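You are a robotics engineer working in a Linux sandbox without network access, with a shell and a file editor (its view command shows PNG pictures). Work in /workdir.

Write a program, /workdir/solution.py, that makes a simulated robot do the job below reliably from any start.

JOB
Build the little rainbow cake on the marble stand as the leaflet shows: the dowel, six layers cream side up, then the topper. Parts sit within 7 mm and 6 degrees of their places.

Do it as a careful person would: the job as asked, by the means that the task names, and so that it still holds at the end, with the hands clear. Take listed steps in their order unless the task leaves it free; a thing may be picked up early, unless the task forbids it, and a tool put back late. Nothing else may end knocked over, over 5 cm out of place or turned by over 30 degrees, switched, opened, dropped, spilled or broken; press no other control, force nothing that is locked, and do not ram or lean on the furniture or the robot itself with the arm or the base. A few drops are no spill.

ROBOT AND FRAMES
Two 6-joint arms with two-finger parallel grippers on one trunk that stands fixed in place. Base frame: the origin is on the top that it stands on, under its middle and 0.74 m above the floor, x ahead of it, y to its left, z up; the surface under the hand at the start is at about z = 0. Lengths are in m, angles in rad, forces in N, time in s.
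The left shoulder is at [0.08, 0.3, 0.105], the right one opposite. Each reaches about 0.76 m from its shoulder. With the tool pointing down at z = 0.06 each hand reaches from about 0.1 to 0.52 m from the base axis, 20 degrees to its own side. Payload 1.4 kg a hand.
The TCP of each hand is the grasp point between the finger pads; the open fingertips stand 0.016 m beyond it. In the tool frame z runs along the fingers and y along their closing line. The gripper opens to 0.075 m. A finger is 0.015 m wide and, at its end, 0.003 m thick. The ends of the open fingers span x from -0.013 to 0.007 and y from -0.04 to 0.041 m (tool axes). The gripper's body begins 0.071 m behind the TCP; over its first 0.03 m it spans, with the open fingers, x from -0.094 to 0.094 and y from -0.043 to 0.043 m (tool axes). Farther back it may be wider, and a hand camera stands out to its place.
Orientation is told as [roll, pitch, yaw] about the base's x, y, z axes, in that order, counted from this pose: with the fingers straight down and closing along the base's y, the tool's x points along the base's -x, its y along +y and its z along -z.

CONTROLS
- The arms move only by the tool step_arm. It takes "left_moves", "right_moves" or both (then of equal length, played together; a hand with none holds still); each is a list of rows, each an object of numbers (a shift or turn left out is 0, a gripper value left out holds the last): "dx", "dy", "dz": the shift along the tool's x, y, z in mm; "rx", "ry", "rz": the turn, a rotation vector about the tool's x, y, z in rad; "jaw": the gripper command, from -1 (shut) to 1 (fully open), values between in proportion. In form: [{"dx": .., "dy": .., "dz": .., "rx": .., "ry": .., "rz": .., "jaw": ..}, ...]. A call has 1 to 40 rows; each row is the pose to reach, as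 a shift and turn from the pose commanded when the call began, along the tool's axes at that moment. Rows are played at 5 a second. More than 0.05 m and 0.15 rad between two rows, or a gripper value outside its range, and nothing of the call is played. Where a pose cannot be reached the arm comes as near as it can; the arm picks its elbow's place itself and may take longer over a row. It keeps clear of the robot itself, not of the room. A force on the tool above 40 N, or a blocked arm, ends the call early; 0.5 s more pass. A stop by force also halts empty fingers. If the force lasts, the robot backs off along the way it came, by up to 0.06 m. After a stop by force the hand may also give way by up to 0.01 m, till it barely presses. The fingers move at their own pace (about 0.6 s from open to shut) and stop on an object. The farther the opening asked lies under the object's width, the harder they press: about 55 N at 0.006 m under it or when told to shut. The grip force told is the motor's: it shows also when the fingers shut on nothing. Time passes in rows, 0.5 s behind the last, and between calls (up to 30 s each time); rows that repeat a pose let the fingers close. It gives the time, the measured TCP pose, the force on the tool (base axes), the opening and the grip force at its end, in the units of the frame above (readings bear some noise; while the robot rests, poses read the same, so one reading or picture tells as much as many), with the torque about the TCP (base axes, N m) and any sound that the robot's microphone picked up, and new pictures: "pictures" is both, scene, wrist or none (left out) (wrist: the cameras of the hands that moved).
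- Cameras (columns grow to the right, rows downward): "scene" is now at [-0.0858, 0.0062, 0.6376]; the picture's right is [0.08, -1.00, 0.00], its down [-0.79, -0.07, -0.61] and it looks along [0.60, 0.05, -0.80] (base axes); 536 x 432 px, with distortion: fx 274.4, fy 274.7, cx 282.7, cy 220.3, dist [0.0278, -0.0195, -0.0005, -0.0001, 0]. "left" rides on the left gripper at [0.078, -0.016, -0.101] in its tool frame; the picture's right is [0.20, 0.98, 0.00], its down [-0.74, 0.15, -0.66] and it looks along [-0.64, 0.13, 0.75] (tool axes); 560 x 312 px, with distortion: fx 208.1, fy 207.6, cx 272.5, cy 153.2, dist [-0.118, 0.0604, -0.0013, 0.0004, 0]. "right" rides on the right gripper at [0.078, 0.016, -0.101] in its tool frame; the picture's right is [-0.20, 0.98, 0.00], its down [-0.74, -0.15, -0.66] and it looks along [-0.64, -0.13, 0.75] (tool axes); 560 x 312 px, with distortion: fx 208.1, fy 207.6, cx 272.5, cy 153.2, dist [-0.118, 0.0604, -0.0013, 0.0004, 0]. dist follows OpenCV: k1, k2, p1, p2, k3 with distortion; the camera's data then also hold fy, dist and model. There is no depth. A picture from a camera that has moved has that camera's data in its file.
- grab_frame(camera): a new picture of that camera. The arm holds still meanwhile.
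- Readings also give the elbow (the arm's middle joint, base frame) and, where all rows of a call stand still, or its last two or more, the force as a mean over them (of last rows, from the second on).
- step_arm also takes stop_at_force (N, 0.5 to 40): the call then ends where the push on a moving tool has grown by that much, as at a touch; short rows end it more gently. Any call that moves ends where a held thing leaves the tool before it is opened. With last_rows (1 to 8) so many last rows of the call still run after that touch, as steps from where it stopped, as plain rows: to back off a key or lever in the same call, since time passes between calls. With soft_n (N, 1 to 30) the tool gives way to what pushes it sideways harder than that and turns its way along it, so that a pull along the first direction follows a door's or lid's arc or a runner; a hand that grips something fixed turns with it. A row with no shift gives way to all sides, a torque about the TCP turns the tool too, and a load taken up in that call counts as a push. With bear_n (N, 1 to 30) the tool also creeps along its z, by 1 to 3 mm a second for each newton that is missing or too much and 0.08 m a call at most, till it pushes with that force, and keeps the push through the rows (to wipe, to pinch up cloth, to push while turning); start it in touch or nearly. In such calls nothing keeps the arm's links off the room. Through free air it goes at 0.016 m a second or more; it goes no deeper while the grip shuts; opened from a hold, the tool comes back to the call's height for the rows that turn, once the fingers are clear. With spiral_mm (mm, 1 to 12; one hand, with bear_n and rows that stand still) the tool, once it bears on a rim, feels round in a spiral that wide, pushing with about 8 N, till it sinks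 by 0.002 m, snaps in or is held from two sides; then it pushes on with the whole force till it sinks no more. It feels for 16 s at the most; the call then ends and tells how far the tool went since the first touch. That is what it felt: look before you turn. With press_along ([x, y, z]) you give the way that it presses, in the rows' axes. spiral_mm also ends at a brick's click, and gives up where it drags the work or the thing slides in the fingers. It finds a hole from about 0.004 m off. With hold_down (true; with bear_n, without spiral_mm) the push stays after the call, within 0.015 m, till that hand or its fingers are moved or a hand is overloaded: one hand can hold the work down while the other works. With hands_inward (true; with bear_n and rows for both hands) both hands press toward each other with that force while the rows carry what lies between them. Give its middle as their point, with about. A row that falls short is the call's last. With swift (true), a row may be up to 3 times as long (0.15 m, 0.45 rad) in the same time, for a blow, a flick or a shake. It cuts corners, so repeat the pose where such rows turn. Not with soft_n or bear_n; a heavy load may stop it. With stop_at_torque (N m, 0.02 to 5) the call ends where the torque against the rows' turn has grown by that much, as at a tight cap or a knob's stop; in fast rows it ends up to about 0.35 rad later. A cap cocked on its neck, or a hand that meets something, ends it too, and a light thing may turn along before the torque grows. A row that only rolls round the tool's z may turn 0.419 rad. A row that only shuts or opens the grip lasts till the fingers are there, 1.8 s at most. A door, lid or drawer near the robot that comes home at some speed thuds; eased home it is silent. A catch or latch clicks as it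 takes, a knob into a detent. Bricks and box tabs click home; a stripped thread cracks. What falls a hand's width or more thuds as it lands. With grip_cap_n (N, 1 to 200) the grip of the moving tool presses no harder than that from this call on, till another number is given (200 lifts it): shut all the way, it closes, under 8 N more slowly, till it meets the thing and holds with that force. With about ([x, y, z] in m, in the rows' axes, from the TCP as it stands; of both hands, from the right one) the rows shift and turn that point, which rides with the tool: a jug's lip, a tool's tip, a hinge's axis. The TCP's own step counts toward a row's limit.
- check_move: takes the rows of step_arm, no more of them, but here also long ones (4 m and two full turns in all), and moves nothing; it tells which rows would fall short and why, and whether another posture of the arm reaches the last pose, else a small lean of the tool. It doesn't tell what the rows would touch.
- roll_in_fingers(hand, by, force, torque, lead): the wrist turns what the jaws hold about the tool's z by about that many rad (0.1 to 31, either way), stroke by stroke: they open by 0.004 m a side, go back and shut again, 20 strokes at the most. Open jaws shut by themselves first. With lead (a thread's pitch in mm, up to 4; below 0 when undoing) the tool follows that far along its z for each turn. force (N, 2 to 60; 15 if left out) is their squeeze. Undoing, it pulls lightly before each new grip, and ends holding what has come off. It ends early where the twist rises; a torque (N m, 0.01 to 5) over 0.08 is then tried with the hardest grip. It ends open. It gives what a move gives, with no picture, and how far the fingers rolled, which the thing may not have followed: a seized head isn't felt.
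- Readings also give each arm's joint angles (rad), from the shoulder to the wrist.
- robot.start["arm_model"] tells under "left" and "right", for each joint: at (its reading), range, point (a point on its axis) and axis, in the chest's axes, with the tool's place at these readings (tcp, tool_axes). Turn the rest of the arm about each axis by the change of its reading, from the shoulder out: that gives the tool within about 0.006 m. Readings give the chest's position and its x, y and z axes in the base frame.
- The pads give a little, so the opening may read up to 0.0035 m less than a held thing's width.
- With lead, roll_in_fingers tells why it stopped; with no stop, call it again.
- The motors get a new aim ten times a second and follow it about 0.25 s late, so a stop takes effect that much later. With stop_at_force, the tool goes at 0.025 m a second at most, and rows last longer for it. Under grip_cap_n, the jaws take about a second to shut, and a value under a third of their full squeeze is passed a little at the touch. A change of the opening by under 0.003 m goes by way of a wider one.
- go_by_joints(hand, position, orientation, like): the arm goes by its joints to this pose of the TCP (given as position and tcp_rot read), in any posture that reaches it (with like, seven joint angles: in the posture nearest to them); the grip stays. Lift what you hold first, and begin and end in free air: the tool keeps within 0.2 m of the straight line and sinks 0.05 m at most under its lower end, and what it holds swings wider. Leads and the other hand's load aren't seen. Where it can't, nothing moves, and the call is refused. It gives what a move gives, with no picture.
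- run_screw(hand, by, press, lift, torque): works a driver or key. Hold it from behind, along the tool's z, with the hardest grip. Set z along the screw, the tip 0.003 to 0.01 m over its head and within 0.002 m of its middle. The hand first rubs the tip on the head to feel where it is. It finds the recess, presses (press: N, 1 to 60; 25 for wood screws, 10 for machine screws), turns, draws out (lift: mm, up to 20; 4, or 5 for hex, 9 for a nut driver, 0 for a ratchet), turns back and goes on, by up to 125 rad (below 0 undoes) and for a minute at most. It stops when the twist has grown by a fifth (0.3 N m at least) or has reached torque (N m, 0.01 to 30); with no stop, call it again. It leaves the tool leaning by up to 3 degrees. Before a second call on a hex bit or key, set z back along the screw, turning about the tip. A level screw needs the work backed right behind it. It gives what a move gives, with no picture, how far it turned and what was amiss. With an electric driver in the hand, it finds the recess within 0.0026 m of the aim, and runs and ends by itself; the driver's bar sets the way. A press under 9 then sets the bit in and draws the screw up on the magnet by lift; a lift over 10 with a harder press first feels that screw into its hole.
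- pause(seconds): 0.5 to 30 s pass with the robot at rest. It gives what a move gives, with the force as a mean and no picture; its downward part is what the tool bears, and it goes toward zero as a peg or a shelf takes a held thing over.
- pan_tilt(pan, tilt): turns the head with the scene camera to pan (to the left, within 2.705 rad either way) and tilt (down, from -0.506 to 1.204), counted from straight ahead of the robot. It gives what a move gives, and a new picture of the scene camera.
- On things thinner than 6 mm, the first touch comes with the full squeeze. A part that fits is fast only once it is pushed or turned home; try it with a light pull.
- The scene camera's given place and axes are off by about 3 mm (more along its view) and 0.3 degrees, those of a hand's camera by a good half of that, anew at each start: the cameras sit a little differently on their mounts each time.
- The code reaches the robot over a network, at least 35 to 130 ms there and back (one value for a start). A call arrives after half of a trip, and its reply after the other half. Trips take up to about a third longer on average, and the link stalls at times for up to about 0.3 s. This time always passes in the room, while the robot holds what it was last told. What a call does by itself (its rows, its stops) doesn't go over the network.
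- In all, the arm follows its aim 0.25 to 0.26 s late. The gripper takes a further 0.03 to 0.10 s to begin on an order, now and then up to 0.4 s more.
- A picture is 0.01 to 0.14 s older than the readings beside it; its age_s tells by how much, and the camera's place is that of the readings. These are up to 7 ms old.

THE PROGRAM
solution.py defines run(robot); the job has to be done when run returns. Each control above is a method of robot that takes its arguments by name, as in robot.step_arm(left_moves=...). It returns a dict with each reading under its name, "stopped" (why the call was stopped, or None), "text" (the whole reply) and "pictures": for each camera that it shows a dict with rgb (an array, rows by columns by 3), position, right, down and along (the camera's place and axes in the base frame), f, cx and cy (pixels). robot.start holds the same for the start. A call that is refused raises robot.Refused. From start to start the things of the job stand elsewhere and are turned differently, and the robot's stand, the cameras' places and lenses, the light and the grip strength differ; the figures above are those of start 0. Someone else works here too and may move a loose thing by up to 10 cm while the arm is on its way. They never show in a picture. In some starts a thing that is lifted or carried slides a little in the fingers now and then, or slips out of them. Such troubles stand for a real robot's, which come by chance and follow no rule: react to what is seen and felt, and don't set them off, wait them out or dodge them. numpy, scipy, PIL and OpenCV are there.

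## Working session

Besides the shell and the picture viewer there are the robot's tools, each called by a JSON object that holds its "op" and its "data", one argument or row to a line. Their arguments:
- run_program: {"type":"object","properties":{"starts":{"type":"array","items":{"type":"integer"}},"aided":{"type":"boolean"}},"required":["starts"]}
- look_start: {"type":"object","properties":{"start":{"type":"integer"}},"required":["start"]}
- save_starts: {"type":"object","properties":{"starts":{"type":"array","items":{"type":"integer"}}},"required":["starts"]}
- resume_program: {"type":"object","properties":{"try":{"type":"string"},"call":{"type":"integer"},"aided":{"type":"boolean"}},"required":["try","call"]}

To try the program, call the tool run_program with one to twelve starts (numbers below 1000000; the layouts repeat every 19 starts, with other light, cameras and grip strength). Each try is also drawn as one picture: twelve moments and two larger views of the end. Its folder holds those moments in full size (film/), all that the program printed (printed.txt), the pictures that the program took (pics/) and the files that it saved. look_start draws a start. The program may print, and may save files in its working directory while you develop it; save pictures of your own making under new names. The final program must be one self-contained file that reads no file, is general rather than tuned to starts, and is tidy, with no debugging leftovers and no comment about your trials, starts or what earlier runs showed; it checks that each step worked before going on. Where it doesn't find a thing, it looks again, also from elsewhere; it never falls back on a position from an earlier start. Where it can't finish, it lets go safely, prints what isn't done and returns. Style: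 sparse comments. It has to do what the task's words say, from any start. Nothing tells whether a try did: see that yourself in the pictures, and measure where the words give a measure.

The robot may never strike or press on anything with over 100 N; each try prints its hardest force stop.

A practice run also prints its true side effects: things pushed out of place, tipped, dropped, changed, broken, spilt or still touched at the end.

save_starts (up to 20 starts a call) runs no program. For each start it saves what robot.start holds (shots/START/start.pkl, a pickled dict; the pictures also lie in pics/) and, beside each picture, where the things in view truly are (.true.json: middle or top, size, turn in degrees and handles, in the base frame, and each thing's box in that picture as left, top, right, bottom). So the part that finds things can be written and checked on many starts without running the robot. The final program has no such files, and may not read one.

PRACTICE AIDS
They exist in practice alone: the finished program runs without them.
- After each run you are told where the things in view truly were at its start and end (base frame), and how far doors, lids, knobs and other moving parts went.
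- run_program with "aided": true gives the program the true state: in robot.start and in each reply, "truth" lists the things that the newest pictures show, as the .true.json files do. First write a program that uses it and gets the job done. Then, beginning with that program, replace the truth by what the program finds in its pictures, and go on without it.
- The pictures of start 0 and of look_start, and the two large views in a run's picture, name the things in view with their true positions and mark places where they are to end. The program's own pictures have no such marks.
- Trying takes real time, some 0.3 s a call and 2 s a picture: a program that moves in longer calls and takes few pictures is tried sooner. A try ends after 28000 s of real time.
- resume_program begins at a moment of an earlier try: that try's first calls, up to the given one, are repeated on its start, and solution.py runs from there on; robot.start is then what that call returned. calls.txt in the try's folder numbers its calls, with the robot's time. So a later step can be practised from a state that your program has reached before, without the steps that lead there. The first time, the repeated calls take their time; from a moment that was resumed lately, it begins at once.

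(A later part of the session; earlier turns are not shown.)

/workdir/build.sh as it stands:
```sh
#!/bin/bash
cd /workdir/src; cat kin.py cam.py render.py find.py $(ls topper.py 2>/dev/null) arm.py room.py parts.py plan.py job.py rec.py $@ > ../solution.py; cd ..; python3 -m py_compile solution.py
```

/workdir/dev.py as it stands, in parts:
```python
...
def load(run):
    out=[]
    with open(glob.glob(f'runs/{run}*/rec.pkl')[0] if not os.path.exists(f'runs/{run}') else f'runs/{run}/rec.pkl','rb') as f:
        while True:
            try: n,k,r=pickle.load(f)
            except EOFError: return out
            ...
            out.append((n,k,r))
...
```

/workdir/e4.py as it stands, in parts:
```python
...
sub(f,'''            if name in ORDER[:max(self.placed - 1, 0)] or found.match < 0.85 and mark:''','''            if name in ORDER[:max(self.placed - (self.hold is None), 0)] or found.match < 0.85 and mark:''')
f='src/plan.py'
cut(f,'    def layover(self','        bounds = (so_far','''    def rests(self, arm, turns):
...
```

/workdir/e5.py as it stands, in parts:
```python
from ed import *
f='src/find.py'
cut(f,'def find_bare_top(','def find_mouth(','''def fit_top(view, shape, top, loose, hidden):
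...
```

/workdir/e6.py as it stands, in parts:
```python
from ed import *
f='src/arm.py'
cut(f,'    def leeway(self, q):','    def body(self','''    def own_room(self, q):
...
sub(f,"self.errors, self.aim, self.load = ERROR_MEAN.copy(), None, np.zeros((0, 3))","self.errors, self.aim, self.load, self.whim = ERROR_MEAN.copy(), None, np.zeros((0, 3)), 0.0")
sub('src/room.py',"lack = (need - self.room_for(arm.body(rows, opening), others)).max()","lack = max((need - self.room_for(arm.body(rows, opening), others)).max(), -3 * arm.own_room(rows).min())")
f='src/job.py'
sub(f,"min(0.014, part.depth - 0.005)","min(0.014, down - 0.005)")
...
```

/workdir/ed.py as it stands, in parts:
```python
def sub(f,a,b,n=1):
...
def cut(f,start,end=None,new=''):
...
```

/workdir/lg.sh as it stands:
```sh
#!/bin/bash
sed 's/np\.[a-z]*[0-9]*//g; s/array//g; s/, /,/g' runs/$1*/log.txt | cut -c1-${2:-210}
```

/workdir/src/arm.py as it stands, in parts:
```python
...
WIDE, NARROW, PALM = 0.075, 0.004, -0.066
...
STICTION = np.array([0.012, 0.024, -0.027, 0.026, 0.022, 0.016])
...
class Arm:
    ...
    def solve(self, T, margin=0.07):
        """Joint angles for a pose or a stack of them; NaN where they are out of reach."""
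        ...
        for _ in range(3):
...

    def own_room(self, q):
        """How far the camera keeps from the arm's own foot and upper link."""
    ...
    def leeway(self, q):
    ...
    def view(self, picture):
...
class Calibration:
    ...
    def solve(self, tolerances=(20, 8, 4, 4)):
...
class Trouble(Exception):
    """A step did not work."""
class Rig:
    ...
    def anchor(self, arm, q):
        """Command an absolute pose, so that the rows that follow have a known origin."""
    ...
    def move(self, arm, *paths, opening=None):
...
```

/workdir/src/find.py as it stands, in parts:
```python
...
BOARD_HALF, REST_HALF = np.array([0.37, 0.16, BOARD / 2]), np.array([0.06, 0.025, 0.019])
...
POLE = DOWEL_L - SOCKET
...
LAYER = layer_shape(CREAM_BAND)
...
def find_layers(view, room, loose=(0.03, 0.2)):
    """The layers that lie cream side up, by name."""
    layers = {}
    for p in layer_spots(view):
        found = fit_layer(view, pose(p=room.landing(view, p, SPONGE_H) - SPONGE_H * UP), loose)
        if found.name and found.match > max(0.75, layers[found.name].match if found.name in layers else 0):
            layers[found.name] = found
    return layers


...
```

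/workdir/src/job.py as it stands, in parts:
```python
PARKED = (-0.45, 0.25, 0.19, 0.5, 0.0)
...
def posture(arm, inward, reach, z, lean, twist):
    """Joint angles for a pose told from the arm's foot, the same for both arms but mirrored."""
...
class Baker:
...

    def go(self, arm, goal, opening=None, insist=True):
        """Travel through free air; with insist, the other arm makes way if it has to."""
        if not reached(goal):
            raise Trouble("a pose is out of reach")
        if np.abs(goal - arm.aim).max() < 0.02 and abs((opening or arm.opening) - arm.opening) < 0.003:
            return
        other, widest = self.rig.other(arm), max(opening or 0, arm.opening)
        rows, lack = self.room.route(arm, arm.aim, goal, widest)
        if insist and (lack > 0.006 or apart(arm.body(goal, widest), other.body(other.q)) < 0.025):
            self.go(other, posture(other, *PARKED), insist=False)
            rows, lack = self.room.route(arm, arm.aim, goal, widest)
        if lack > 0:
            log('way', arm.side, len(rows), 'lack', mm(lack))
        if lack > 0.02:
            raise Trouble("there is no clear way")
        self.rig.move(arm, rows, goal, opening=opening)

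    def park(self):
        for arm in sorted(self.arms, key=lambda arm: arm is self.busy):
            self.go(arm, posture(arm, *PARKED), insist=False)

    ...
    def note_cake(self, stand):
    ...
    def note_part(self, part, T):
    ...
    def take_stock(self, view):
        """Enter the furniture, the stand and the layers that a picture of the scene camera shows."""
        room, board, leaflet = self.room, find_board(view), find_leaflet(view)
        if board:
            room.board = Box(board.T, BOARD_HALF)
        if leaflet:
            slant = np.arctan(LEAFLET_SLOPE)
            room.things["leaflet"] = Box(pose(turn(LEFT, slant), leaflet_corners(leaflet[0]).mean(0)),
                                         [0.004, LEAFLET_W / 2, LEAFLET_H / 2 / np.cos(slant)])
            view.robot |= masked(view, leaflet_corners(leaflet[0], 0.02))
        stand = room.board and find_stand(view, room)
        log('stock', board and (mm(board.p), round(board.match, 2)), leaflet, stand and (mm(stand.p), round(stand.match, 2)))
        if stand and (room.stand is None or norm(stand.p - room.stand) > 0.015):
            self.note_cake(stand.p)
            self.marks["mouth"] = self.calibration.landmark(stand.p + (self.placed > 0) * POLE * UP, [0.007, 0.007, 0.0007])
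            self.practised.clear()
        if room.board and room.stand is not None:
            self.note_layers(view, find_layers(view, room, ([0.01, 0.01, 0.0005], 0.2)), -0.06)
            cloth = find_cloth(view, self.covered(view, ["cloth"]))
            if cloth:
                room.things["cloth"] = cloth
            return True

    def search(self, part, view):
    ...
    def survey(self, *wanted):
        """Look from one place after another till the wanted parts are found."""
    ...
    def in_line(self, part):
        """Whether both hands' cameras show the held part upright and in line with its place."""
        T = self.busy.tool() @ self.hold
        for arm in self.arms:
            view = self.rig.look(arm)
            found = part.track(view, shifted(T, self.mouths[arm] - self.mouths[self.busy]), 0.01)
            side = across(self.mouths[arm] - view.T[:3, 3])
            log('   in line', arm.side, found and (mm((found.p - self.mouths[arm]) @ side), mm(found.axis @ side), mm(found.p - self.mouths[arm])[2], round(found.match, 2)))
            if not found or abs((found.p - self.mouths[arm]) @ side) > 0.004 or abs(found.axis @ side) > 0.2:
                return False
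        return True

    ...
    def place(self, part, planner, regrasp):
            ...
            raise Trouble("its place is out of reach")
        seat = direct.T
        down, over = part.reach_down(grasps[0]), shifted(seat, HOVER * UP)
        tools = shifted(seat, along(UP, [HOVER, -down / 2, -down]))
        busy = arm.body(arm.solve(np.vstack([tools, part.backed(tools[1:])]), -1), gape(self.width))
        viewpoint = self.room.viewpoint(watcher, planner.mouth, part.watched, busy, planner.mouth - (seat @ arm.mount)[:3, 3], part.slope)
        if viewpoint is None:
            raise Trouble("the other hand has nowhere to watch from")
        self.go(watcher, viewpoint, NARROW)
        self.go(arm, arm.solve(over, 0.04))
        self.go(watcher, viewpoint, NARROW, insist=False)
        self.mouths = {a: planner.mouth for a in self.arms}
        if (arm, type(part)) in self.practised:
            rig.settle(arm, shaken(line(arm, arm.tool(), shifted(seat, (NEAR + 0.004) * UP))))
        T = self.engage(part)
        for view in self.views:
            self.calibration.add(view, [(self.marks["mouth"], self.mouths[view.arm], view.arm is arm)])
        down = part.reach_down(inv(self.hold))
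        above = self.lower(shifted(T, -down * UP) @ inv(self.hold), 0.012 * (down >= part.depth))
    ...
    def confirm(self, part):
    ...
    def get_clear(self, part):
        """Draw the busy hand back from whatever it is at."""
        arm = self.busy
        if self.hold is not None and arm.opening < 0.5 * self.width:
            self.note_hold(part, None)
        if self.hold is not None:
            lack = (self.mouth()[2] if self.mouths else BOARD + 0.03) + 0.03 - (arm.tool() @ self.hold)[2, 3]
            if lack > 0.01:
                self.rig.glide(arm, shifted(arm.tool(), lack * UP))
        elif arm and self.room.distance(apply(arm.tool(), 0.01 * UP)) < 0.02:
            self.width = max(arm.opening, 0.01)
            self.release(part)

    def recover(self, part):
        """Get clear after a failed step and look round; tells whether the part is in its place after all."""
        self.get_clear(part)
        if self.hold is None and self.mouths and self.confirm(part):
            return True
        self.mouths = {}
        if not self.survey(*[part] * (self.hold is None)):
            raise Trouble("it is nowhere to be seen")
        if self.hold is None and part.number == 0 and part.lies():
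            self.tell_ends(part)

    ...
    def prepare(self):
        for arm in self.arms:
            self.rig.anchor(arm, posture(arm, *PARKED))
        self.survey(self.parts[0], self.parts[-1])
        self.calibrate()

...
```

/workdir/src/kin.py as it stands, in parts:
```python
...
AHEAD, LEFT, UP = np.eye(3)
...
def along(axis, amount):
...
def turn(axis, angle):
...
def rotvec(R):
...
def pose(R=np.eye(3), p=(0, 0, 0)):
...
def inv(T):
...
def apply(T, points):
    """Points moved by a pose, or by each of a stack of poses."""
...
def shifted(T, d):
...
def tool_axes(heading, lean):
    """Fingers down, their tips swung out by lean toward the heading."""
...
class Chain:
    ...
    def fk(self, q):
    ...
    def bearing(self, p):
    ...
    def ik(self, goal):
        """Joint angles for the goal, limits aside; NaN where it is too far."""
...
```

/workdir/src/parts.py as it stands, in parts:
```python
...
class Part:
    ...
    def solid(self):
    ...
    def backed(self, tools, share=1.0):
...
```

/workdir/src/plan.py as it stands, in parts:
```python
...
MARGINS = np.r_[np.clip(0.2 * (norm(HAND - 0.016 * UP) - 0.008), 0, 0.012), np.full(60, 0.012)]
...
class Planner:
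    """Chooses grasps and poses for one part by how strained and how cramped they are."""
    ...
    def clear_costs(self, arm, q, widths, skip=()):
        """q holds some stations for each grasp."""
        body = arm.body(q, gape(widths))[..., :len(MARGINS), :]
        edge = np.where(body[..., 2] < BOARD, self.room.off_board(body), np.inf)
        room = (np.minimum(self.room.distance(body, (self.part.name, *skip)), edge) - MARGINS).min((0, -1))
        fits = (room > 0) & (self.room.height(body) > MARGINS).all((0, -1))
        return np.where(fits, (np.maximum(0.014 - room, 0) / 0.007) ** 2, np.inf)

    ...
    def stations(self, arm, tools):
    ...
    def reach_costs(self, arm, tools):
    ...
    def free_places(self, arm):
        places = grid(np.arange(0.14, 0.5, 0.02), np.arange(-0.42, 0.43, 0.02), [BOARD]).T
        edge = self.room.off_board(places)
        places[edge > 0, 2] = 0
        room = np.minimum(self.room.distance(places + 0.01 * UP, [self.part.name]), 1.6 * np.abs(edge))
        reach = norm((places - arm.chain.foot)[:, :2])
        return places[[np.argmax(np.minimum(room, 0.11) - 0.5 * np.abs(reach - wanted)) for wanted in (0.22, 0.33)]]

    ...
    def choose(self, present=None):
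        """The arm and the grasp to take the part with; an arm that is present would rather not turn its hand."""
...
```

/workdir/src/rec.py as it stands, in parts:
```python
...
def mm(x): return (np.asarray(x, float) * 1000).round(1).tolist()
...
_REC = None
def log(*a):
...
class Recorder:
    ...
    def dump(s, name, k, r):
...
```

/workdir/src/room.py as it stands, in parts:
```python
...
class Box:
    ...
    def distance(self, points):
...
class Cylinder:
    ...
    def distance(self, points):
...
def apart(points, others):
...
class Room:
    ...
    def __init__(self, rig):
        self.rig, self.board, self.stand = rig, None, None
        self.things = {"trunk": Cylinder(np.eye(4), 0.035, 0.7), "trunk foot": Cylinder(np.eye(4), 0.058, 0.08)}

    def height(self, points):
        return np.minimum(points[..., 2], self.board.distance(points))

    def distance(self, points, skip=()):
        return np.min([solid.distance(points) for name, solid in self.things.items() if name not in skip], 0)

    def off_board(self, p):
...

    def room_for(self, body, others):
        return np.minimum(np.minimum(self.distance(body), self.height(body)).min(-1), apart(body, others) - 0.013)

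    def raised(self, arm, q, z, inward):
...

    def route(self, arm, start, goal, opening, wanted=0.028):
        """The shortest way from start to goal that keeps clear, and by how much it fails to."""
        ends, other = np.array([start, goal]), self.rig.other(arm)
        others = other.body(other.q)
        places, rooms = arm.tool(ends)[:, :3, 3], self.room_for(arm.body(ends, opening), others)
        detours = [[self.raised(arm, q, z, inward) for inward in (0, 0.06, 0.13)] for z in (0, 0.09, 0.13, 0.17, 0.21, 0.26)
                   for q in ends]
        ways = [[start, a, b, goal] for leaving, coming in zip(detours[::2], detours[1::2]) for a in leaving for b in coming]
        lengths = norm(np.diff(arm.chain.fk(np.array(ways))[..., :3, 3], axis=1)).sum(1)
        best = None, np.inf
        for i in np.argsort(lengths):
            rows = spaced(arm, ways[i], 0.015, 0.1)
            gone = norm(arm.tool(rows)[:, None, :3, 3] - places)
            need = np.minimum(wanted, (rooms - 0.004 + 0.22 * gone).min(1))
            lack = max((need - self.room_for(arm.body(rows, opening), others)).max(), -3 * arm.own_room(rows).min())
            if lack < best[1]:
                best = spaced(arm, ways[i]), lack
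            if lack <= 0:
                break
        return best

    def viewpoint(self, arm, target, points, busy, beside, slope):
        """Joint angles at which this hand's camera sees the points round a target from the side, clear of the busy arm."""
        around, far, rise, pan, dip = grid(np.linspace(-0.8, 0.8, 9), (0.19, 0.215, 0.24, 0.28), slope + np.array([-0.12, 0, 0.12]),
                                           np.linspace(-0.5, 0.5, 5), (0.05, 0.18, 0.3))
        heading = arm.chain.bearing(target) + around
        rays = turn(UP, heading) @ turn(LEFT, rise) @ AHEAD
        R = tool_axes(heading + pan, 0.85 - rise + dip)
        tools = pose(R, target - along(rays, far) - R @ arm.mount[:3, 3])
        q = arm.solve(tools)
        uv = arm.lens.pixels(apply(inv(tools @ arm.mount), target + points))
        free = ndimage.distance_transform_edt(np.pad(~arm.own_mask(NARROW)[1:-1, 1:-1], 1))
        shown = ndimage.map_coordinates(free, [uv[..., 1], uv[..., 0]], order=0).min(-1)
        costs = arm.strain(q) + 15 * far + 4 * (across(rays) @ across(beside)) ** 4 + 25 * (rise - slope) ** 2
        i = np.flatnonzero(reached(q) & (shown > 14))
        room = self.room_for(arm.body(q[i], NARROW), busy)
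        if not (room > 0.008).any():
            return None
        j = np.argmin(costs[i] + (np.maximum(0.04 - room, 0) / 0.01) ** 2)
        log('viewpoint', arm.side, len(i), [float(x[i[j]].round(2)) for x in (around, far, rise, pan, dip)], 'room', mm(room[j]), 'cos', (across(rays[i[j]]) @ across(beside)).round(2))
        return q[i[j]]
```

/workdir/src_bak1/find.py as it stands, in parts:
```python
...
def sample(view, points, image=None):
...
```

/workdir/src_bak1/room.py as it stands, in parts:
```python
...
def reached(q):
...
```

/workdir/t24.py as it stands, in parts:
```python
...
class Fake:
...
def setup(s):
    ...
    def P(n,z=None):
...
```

```bash
cd /workdir && python3 - <<'E'
from ed import *
sub('src/room.py','''        self.things = {"trunk": Cylinder(np.eye(4), 0.035, 0.7), "trunk foot": Cylinder(np.eye(4), 0.058, 0.08)}
''','''        self.things = {"trunk": Cylinder(np.eye(4), 0.035, 0.7), "trunk foot": Cylinder(np.eye(4), 0.058, 0.08)}
        feet = {arm: pose(p=rig.other(arm).chain.foot * [1, 1, 0]) for arm in rig.arms}
        self.other_foot = {arm: [Box(T, [0.044, 0.11, 0.05]), Cylinder(shifted(T, 0.008 * AHEAD), 0.056, 0.16)] for arm, T in feet.items()}
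''')
sub('src/room.py','''    def distance(self, points, skip=()):
        return np.min([solid.distance(points) for name, solid in self.things.items() if name not in skip], 0)
''','''    def distance(self, arm, points, skip=()):
        solids = [solid for name, solid in self.things.items() if name not in skip] + self.other_foot[arm]
        return np.min([solid.distance(points) for solid in solids], 0)
''')
sub('src/room.py','''    def room_for(self, body, others):
        return np.minimum(np.minimum(self.distance(body), self.height(body)).min(-1), apart(body, others) - 0.013)
''','''    def room_for(self, arm, q, opening, others):
        body = arm.body(q, opening)
        return np.minimum(np.minimum(self.distance(arm, body), self.height(body)).min(-1), apart(body, others) - 0.013)
''')
sub('src/room.py','self.room_for(arm.body(ends, opening), others)','self.room_for(arm, ends, opening, others)')
sub('src/room.py','self.room_for(arm.body(rows, opening), others)','self.room_for(arm, rows, opening, others)')
sub('src/room.py','self.room_for(arm.body(q[i], NARROW), busy)','self.room_for(arm, q[i], NARROW, busy)')
sub('src/plan.py','self.room.distance(body, ','self.room.distance(arm, body, ')
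sub('src/plan.py','self.room.distance(places + ','self.room.distance(arm, places + ')
sub('src/job.py','self.room.distance(apply(','self.room.distance(arm, apply(')
sub('src/find.py','''        if found.name and found.match > max(0.75, layers[found.name].match if found.name in layers else 0):
''','''        shown = sample(view, apply(found.T, LAYER.hull), view.robot * 1.0).mean() < 0.6
        if shown and found.name and found.match > max(0.75, layers[found.name].match if found.name in layers else 0):
''')
cut('src/job.py','    def go(self, arm, goal','    def park(self)','''    def hindered(self, arm, goal, opening):
        other = self.rig.other(arm)
        return apart(arm.body(goal, opening), other.body(other.q)) < 0.025 or self.room.route(arm, goal, opening)[1] > 0.006

    def go(self, arm, goal, opening=None, insist=True):
        """Travel through free air; with insist, the other arm makes way if it has to."""
        if not reached(goal):
            raise Trouble("a pose is out of reach")
        if np.abs(goal - arm.aim).max() < 0.02 and abs((opening or arm.opening) - arm.opening) < 0.003:
            return
        other, widest = self.rig.other(arm), max(opening or 0, arm.opening)
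        if insist and self.hindered(arm, goal, widest):
            self.go(other, posture(other, *PARKED), insist=False)
        rows, lack = self.room.route(arm, goal, widest)
        if lack > 0:
            log('way', arm.side, len(rows), 'lack', mm(lack))
        if lack > 0.02:
            raise Trouble("there is no clear way")
        self.rig.move(arm, rows, goal, opening=opening)

''')
sub('src/room.py','''    def route(self, arm, start, goal, opening, wanted=0.028):
        """The shortest way from start to goal that keeps clear, and by how much it fails to."""
        ends, other = np.array([start, goal]), self.rig.other(arm)
''','''    def route(self, arm, goal, opening, wanted=0.028):
        """The shortest way to the goal that keeps clear, and by how much it fails to."""
        ends, other = np.array([arm.aim, goal]), self.rig.other(arm)
''')
sub('src/room.py','[[start, a, b, goal]','[[arm.aim, a, b, goal]')
sub('src/job.py','''        self.go(watcher, viewpoint, NARROW)
        self.go(arm, arm.solve(over, 0.04))
''','''        if not self.hindered(watcher, viewpoint, watcher.opening):
            self.go(watcher, viewpoint, NARROW, insist=False)
        self.go(arm, arm.solve(over, 0.04))
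''')
E
cat ed.py | tail -5; grep -n "def park" -B3 -A4 src/job.py
cat > t51.py <<'E'
from t24 import *
out=pickle.load(open('runs/026_start33/self.pkl','rb')); b,T,mouth=setup(14)
import re
for name,S in (('good',[o for o in out if 'every row' in o[5]]),('bad',[o for o in out if 'meet' in o[5]])):
    d=np.sort([ (np.min([s.distance(o[2]) for s in b.room.other_foot[b.arms[o[0]=='right']]],0)-MARGINS).min() for o in S]); print(name,mm(d[[0,5,20,-20,-10,-5,-2,-1]]))
p=b.parts[1]; b.placed=1; b.note_cake(mouth-POLE*UP); b.room.things.pop('brown')
for y in (-.15,-.19,-.23,-.27,-.31,-.36):
    o=[]
    for x in (.11,.13,.15,.18,.21):
        b.note_part(p,pose(p=[x,y,0])); c=Planner(b.room,p,mouth).choose(); o.append(f"{c.arm and c.arm.side[0]}{c.cost:.1f}")
    print(y,o)
E
python3 t51.py
```

```text
def sub(f,a,b,n=1):
    s=open(f).read(); assert s.count(a)>=1,(f,a); open(f,'w').write(s.replace(a,b) if n==0 else s.replace(a,b,n))
def cut(f,start,end=None,new=''):
    s=open(f).read(); i=s.index(start); j=s.index(end,i+1) if end else len(s)
    open(f,'w').write(s[:i]+new+s[j:]); return s[i:j]
41-            raise Trouble("there is no clear way")
42-        self.rig.move(arm, rows, goal, opening=opening)
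43-
44:    def park(self):
45-        for arm in sorted(self.arms, key=lambda arm: arm is self.busy):
46-            self.go(arm, posture(arm, *PARKED), insist=False)
47-
48-    def mouth(self):
good [-25.5, -15.2, -8.4, 40.5, 50.8, 61.3, 68.6, 69.5]
bad [-59.9, -48.7, -37.6, -8.7, -4.3, 1.4, 5.3, 5.9]
-0.15 ['l1.5', 'r1.8', 'r2.2', 'Noneinf', 'Noneinf']
-0.19 ['r4.2', 'r3.5', 'r3.3', 'Noneinf', 'Noneinf']
-0.23 ['Noneinf', 'Noneinf', 'Noneinf', 'Noneinf', 'Noneinf']
-0.27 ['Noneinf', 'Noneinf', 'Noneinf', 'Noneinf', 'Noneinf']
-0.31 ['Noneinf', 'Noneinf', 'Noneinf', 'Noneinf', 'Noneinf']
-0.36 ['Noneinf', 'Noneinf', 'Noneinf', 'Noneinf', 'Noneinf']
```

```bash
cd /workdir && cat > t52.py <<'E'
from t24 import *
b,T,mouth=setup(14); arm=b.arms[1]; p=b.parts[1]; print(arm.chain.low,arm.chain.high)
b.placed=1; b.note_cake(mouth-POLE*UP); b.room.things.pop('brown')
for r in (.1,.115,.13,.15,.17):
    b.note_part(p,pose(p=arm.chain.foot*[1,1,0]+r*np.array([.8,.6,0]))); P=Planner(b.room,p,mouth)
    tools=p.T@p.grasps; i=np.flatnonzero(np.abs(p.lean)<1.2); tools=tools[i]
    st=np.array([tools,p.backed(tools),shifted(tools,.03*UP)])
    q=arm.chain.ik(st); L=np.nan_to_num(arm.leeway(q),nan=-9).min(0); k=np.argsort(-L.min(-1))[:3]
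    for j in k: print(r,'head',round(np.degrees(p.heading[i[j]]-.64)),'lean',round(np.degrees(p.lean[i[j]])),'q',q[0,j].round(2),'leeway',L[j].round(2),'onward',P.onward[arm][i[j]].round(1))
E
python3 t52.py
```

```text
[-2.5831 -1.5359  0.0349 -1.5359  0.0349 -2.0595] [3.0194 2.0595 3.0543 1.5359 3.1067 2.0595]
0.1 head -37 lean -45 q [0.25 0.42 2.24 1.25 1.4  0.18] leeway [1.75 1.57 0.56 0.06 1.15 1.88 0.02] onward inf
0.1 head -37 lean -39 q [0.26 0.31 2.29 1.21 1.41 0.2 ] leeway [1.74 1.52 0.51 0.11 1.16 1.86 0.02] onward 6.9
0.1 head -37 lean -51 q [0.24 0.53 2.19 1.3  1.38 0.15] leeway [1.76 1.46 0.61 0.02 1.13 1.91 0.02] onward inf
0.115 head -37 lean -39 q [0.28 0.35 2.23 1.23 1.39 0.22] leeway [1.72 1.57 0.57 0.09 1.14 1.84 0.07] onward 6.9
0.115 head -37 lean -33 q [0.3  0.24 2.28 1.18 1.41 0.25] leeway [1.7  1.46 0.52 0.13 1.16 1.81 0.07] onward 6.9
0.115 head -22 lean -39 q [0.43 0.38 2.19 1.25 1.47 0.13] leeway [1.57 1.6  0.61 0.07 1.22 1.93 0.07] onward 6.9
0.13 head -37 lean -27 q [0.34 0.17 2.27 1.14 1.42 0.3 ] leeway [1.66 1.41 0.53 0.17 1.17 1.76 0.12] onward 7.0
0.13 head -37 lean -33 q [0.32 0.28 2.22 1.19 1.4  0.27] leeway [1.68 1.51 0.58 0.12 1.15 1.79 0.12] onward 6.9
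0.13 head -37 lean -21 q [0.36 0.06 2.33 1.09 1.44 0.34] leeway [1.64 1.3  0.47 0.21 1.19 1.72 0.11] onward 7.2
0.15 head -37 lean -21 q [0.38 0.13 2.25 1.1  1.44 0.36] leeway [1.62 1.37 0.55 0.21 1.19 1.7  0.19] onward 7.2
0.15 head -37 lean -15 q [0.41 0.03 2.32 1.04 1.47 0.4 ] leeway [1.59 1.27 0.48 0.26 1.22 1.66 0.19] onward 7.9
0.15 head -37 lean -9 q [ 0.44 -0.08  2.38  0.99  1.5   0.44] leeway [1.56 1.16 0.42 0.31 1.25 1.62 0.18] onward inf
0.17 head -37 lean -15 q [0.43 0.1  2.24 1.05 1.46 0.41] leeway [1.57 1.34 0.56 0.26 1.21 1.65 0.26] onward 7.9
0.17 head -37 lean -9 q [ 0.46 -0.01  2.3   0.99  1.5   0.45] leeway [1.54 1.24 0.5  0.32 1.25 1.61 0.26] onward inf
0.17 head -22 lean -15 q [0.51 0.13 2.2  1.06 1.51 0.24] leeway [1.49 1.37 0.6  0.25 1.26 1.82 0.24] onward 7.9
```

```bash
cd /workdir && cat > t52.py <<'E'
from t24 import *
b,T,mouth=setup(14); p=b.parts[1]
b.placed=1; b.note_cake(mouth-POLE*UP); b.room.things.pop('brown'); print(list(b.room.things))
for xy in ((.21,-.23),(.21,-.31),(.15,-.23),(.13,-.23)):
  for z in (0,.008):
    b.note_part(p,pose(p=[*xy,z])); P=Planner(b.room,p,mouth); o=[]
    for arm in b.arms:
        tools=p.T@p.grasps; c=P.reach_costs(arm,tools); i=np.isfinite(c); cc=P.clear_costs(arm,P.stations(arm,tools[i]),p.widths[i]) if i.any() else np.zeros(0)
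        o.append((arm.side,int(i.sum()),int(np.isfinite(cc).sum())))
    print(xy,z,o,P.choose().cost)
E
python3 t52.py
```

```text
['trunk', 'trunk foot', 'stand', 'dowel', 'cake', 'rest', 'pink', 'leaflet']
(0.21, -0.23) 0 [('left', 40, 0), ('right', 92, 0)] inf
(0.21, -0.23) 0.008 [('left', 39, 11), ('right', 83, 69)] 1.5999651312442502
(0.21, -0.31) 0 [('left', 7, 0), ('right', 57, 0)] inf
(0.21, -0.31) 0.008 [('left', 6, 4), ('right', 50, 50)] 2.857997898528324
(0.15, -0.23) 0 [('left', 48, 0), ('right', 0, 0)] inf
(0.15, -0.23) 0.008 [('left', 45, 0), ('right', 0, 0)] inf
(0.13, -0.23) 0 [('left', 50, 0), ('right', 0, 0)] inf
(0.13, -0.23) 0.008 [('left', 48, 0), ('right', 0, 0)] inf
```

```bash
cd /workdir && cat > t52.py <<'E'
from t24 import *
for s,name,n in ((14,'yellow',4),(9,'blue',2)):
    b,T,mouth=setup(s); p=b.parts[n]; arm=b.arms[0]
    b.placed=n; b.note_cake(mouth-POLE*UP); c=np.array(T[name+' sponge layer']['centre']); R=turn(LEFT,-.17)
    b.note_part(p,pose(R,c-R@p.middle)); P=Planner(b.room,p,mouth)
    tools=p.T@p.grasps; c=P.reach_costs(arm,tools); i=np.flatnonzero(np.isfinite(c)); body=arm.body(P.stations(arm,tools[i]),WIDE)
    rows=[]
    for k,j in enumerate(i):
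        B=body[:,k]; g=[(x.distance(B)-MARGINS).min() for x in b.room.other_foot[arm]]; o=min(((x.distance(B)-MARGINS).min(),nm) for nm,x in b.room.things.items() if nm!=name)
        rows.append((min(g),f"head {np.degrees(p.heading[j]):.0f} lean {np.degrees(p.lean[j]):.0f} reach {c[j]:.1f} onward {P.onward[arm][j]:.1f} guard {mm(g)} {o[1]} {mm(o[0])} height {mm((b.room.height(B)-MARGINS).min())}"))
    for r in sorted(rows)[::-1][:12]: print(r[1])
    print()
E
python3 t52.py; ./lg.sh 025_start28 200 | grep "choose blue" | tail -1
```

```text
head 30 lean -45 reach 0.8 onward 6.3 guard [17.1, 17.5] stand -14.1 height -1.2
head 210 lean 51 reach 0.7 onward 0.2 guard [6.8, 21.9] stand -7.2 height 1.2
head 30 lean -39 reach 0.7 onward 6.3 guard [17.3, 3.2] stand -5.2 height 3.5
head 210 lean 45 reach 0.7 onward 0.0 guard [3.0, 9.4] stand -1.3 height 3.8
head 210 lean 39 reach 0.8 onward 0.0 guard [-0.7, -2.6] stand 1.5 height 3.7
head 225 lean 51 reach 0.5 onward 0.2 guard [-3.0, 26.0] stand -22.1 height -3.5
head 225 lean 45 reach 0.4 onward 0.0 guard [-6.1, 13.3] stand -21.9 height 2.3
head 240 lean 45 reach 0.2 onward 0.0 guard [-8.4, 11.6] stand -19.8 height 1.3
head 225 lean 39 reach 0.3 onward 0.0 guard [-8.4, 0.9] stand -8.9 height 2.5
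head 240 lean 39 reach 0.2 onward 0.0 guard [-9.4, -1.0] stand -12.9 height 1.4
head 255 lean 45 reach 0.1 onward 0.0 guard [-9.5, 4.2] stand -23.0 height 0.6
head 255 lean 39 reach 0.1 onward 0.0 guard [-10.1, -8.5] stand -10.9 height 0.7

head 30 lean -45 reach 0.8 onward 6.4 guard [24.2, 24.7] stand -9.6 height -1.2
head 210 lean 51 reach 0.7 onward 0.2 guard [13.9, 28.9] stand -9.1 height 1.3
head 30 lean -39 reach 0.7 onward 6.4 guard [24.4, 10.4] stand 0.2 height 2.4
head 210 lean 45 reach 0.7 onward 0.0 guard [10.0, 16.4] stand -0.0 height 2.3
head 210 lean 39 reach 0.9 onward 0.0 guard [6.4, 4.1] stand 5.3 height 2.5
head 225 lean 51 reach 0.5 onward 0.2 guard [3.9, 32.8] stand -21.8 height -3.5
head 225 lean 45 reach 0.4 onward 0.0 guard [0.9, 20.2] stand -6.0 height 2.4
head 225 lean 39 reach 0.3 onward 0.0 guard [-2.0, 7.9] stand -2.9 height 2.5
head 30 lean -33 reach 0.7 onward 6.5 guard [24.7, -3.5] stand 7.9 height 2.7
head 225 lean 33 reach 0.3 onward 0.0 guard [-4.8, -3.9] stand 9.2 height 2.8
head 240 lean 45 reach 0.2 onward 0.0 guard [-5.7, 17.3] stand -7.8 height 1.3
head 240 lean 39 reach 0.2 onward 0.0 guard [-7.7, 4.8] stand -0.1 height 1.4

[88 199s] choose blue left 1.49 lean 0.58 width [75.0,56.0] q [ 1.3414  0.8881  0.9342  1.0271  1.2621 -0.974 ]
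```

```bash
cd /workdir && python3 - <<'E'
from ed import *
sub('src/arm.py','''                for arm in self.arms:
                    self.anchor(arm, arm.q)
''','''                for arm in self.arms:
                    arm.aim = arm.q
''')
sub('src/job.py','''            self.go(arm, posture(arm, *PARKED), insist=False)

    def mouth''','''            if arm.aim is not None and self.room.board:
                self.go(arm, posture(arm, *PARKED), insist=False)
            self.rig.anchor(arm, posture(arm, *PARKED))

    def mouth''')
sub('src/job.py','''        for arm in self.arms:
            self.rig.anchor(arm, posture(arm, *PARKED))
        self.survey(self.parts[0]''','''        self.survey(self.parts[0]''')
sub('src/job.py','''        if self.hold is None and self.mouths and self.confirm(part):
            return True
''','''        if self.hold is None and self.mouths and self.confirm(part):
            self.park()
            return True
''')
sub('src/job.py','room.board = Box(board.T, BOARD_HALF)','room.board = Box(shifted(board.T, -0.05 * UP), BOARD_HALF + 0.05 * UP)')
sub('src/room.py','[Box(T, [0.044, 0.11, 0.05]), Cylinder(shifted(T, 0.008 * AHEAD), 0.056, 0.16)]','[Box(T, [0.037, 0.103, 0.043]), Cylinder(shifted(T, 0.008 * AHEAD), 0.049, 0.16)]')
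E
cat > src/exp_self.py <<'E'

def _build(self):
    self.park()
    self.room.board = Box(pose(p=[0.3, 0, -0.1]), BOARD_HALF)
    rng = np.random.default_rng(0); out = []; n = 6000
    def check(arm, one):
        step = inv(arm.chain.fk(arm.aim)) @ arm.chain.fk(np.linspace(arm.aim, one, 7)[1:])
        rows = [dict(zip(("dx", "dy", "dz", "rx", "ry", "rz"), r)) for r in np.c_[step[:, :3, 3] * 1000, rotvec(step[:, :3, :3])].tolist()]
        return _REC.robot.check_move(**{arm.side + '_moves': rows})['text']
    arm = self.arms[1]
    p = np.r_[arm.chain.foot[:2], 0] + along(turn(UP, rng.uniform(-0.3, 1.3, n))[..., 0], rng.uniform(0.09, 0.18, n)) + along(UP, rng.uniform(0.015, 0.06, n))
    q = arm.chain.ik(pose(tool_axes(arm.chain.bearing(p) + rng.uniform(-1.9, 1.9, n), rng.uniform(-0.9, 0.6, n)), p))
    q = q[((q > arm.chain.low + .05) & (q < arm.chain.high - .05)).all(-1)]
    q = q[(self.room.height(arm.body(q, WIDE)).min(-1) > 0) & (arm.own_room(q) > -.03) & (q[:, 2] + q[:, 3] < 4)]
    for one in q[:500]: out.append((arm.side, one, check(arm, one)))
    arm = self.arms[0]; part = self.parts[4]; R = turn(LEFT, -.17); T = pose(R, np.array([.149, -.231, .013]) - R @ part.middle); out2 = []
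    q = arm.solve(T @ part.grasps)
    for i in np.flatnonzero(reached(q) & (part.lean > 0.3) & (part.lean < .9)):
        out2.append((part.heading[i], part.lean[i], ['every' in check(arm, q[i] + k * STICTION) for k in (0, 1.25, -1.25)]))
    pickle.dump((out, out2), open('self.pkl', 'wb'))
Baker.build = _build
E
./build.sh exp_self.py
```

```text
(no output)
```

{"op": "run_program", "data": {
  "starts": [33],
  "aided": true
}}

```text
start 33: the program ran to its end; ended at 74 s after 676 calls; force stops 0; side effects: none; picture: runs/027_start33/film.png
truly, at the start (base frame, m): marble cake stand middle [0.246, -0.05, 0.025], turned -27.0 degrees; cake dowel middle [0.441, -0.201, 0.074], turned -89.0 degrees; purple sponge layer middle [0.4, 0.24, 0.017], turned 124.0 degrees; blue sponge layer middle [0.455, -0.357, 0.016], turned -79.0 degrees; green sponge layer middle [0.436, 0.039, 0.016], turned 124.0 degrees; yellow sponge layer middle [0.149, -0.231, 0.013], turned 10.0 degrees; orange sponge layer middle [0.555, -0.04, 0.008], turned 21.0 degrees; red sponge layer middle [0.217, 0.157, 0.017], turned -107.0 degrees; rainbow topper middle [0.549, -0.213, 0.02], turned -76.0 degrees; pink sponge layer middle [0.342, -0.302, 0.016], turned -89.0 degrees; dowel rest middle [0.441, -0.231, 0.023], turned -89.0 degrees; brown sponge layer middle [0.247, -0.303, 0.016], turned -89.0 degrees; tea towel middle [0.285, 0.447, 0.021], its own corners [[0.403, 0.466, 0.001], [0.276, 0.52, 0.001], [0.218, 0.379, 0.001], [0.245, 0.336, 0.0]], 22% lying open; rainbow cake leaflet middle [0.618, 0.231, 0.133], turned -91.0 degrees; grey backdrop board middle [0.329, -0.032, 0.004], turned -89.0 degrees
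truly, at the end (base frame, m): marble cake stand middle [0.246, -0.05, 0.025], turned -27.0 degrees; cake dowel middle [0.441, -0.201, 0.074], turned -89.0 degrees; purple sponge layer middle [0.4, 0.24, 0.017], turned 124.0 degrees; blue sponge layer middle [0.455, -0.357, 0.016], turned -79.0 degrees; green sponge layer middle [0.436, 0.039, 0.016], turned 124.0 degrees; yellow sponge layer middle [0.149, -0.231, 0.013], turned 10.0 degrees; orange sponge layer middle [0.555, -0.04, 0.008], turned 21.0 degrees; red sponge layer middle [0.217, 0.157, 0.017], turned -107.0 degrees; rainbow topper middle [0.549, -0.213, 0.02], turned -76.0 degrees; tea towel middle [0.284, 0.447, 0.021], its own corners [[0.403, 0.466, 0.001], [0.276, 0.52, 0.001], [0.217, 0.379, 0.001], [0.245, 0.336, 0.0]], 22% lying open; brown sponge layer middle [0.247, -0.303, 0.016], turned -89.0 degrees; pink sponge layer middle [0.342, -0.302, 0.016], turned -89.0 degrees; dowel rest middle [0.441, -0.231, 0.023], turned -89.0 degrees; rainbow cake leaflet middle [0.618, 0.231, 0.133], turned -91.0 degrees; grey backdrop board middle [0.329, -0.032, 0.004], turned -89.0 degrees
```

```bash
cd /workdir && cat > t53.py <<'E'
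from t24 import *
import re
out,out2=pickle.load(open('runs/027_start33/self.pkl','rb')); b,T,mouth=setup(14); arm=b.arms[1]
print([(round(np.degrees(h)),round(np.degrees(l)),''.join('x.'[k] for k in ok)) for h,l,ok in out2])
D=[o for o in out if 'every' in o[2] or ('meet' in o[2] and re.search(r'6 \(row',o[2]))]
q=np.array([o[1] for o in D]); bad=np.array(['meet' in o[2] for o in D]); own=arm.own_room(q); s=q[:,2]+q[:,3]
print(len(out),len(D),bad.sum())
for lo in np.arange(-.03,.08,.01):
    print(round(lo,2),[f"{bad[i].sum()}/{i.sum()}" for l2 in np.arange(3.1,4,.1) for i in [(own>=lo)&(own<lo+.01)&(s>=l2)&(s<l2+.1)]])
E
python3 t53.py
```

```text
[(210, 27, 'xxx'), (210, 33, 'xx.'), (210, 39, '.x.'), (210, 45, '...'), (210, 51, '...'), (225, 21, 'xxx'), (225, 27, 'xx.'), (225, 33, 'xx.'), (225, 39, '.x.'), (225, 45, '...'), (225, 51, '...'), (240, 21, 'xxx'), (240, 27, 'xxx'), (240, 33, 'xxx'), (240, 39, 'xx.'), (240, 45, 'xx.'), (240, 51, '.x.'), (255, 21, 'xxx'), (255, 27, 'xxx'), (255, 33, 'xxx'), (255, 39, 'xxx'), (255, 45, 'xxx'), (255, 51, 'xx.'), (270, 21, 'xxx'), (270, 27, 'xxx'), (270, 33, 'xxx'), (270, 39, 'xxx'), (270, 45, 'xxx'), (270, 51, 'xxx'), (285, 21, 'xxx'), (285, 27, 'xxx'), (285, 33, 'xxx'), (285, 39, 'xxx'), (285, 45, 'xxx'), (285, 51, 'xxx'), (300, 21, 'xxx'), (300, 27, 'xxx'), (300, 33, 'xxx'), (300, 39, 'xxx'), (300, 45, 'xxx'), (300, 51, 'xxx'), (315, 21, 'xxx'), (315, 27, 'xxx'), (315, 33, 'xxx'), (315, 39, 'xxx'), (315, 45, 'xxx'), (315, 51, 'xxx'), (330, 21, 'xxx'), (330, 27, 'xxx'), (330, 33, 'xxx'), (330, 39, 'xxx'), (330, 45, 'xxx'), (330, 51, 'xxx'), (345, 27, 'xxx'), (345, 33, 'xxx'), (345, 39, 'xxx'), (345, 45, 'xxx'), (345, 51, 'xxx')]
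500 498 187
-0.03 ['0/0', '0/0', '0/0', '3/3', '9/11', '4/4', '3/3', '1/1', '0/0']
-0.02 ['0/0', '0/0', '2/2', '4/8', '6/13', '6/8', '5/5', '0/0', '0/0']
-0.01 ['0/0', '0/0', '0/6', '1/13', '6/15', '3/7', '7/7', '1/1', '0/0']
0.0 ['0/0', '0/0', '0/4', '0/11', '5/15', '2/3', '5/5', '0/0', '0/0']
0.01 ['0/0', '0/5', '0/10', '1/16', '1/14', '3/6', '5/5', '2/2', '1/1']
0.02 ['0/0', '0/1', '0/12', '0/14', '1/10', '3/5', '6/6', '1/1', '0/0']
0.03 ['0/0', '0/2', '0/8', '0/11', '3/11', '8/9', '3/3', '6/6', '2/2']
0.04 ['0/0', '0/0', '0/4', '0/6', '1/9', '5/8', '9/9', '6/6', '1/1']
0.05 ['0/0', '0/1', '0/4', '1/10', '2/6', '3/6', '7/7', '5/5', '3/3']
0.06 ['0/0', '0/0', '0/1', '0/5', '1/7', '1/2', '2/2', '2/2', '0/0']
0.07 ['0/0', '0/0', '0/7', '1/5', '0/8', '3/5', '2/3', '4/4', '0/0']
```

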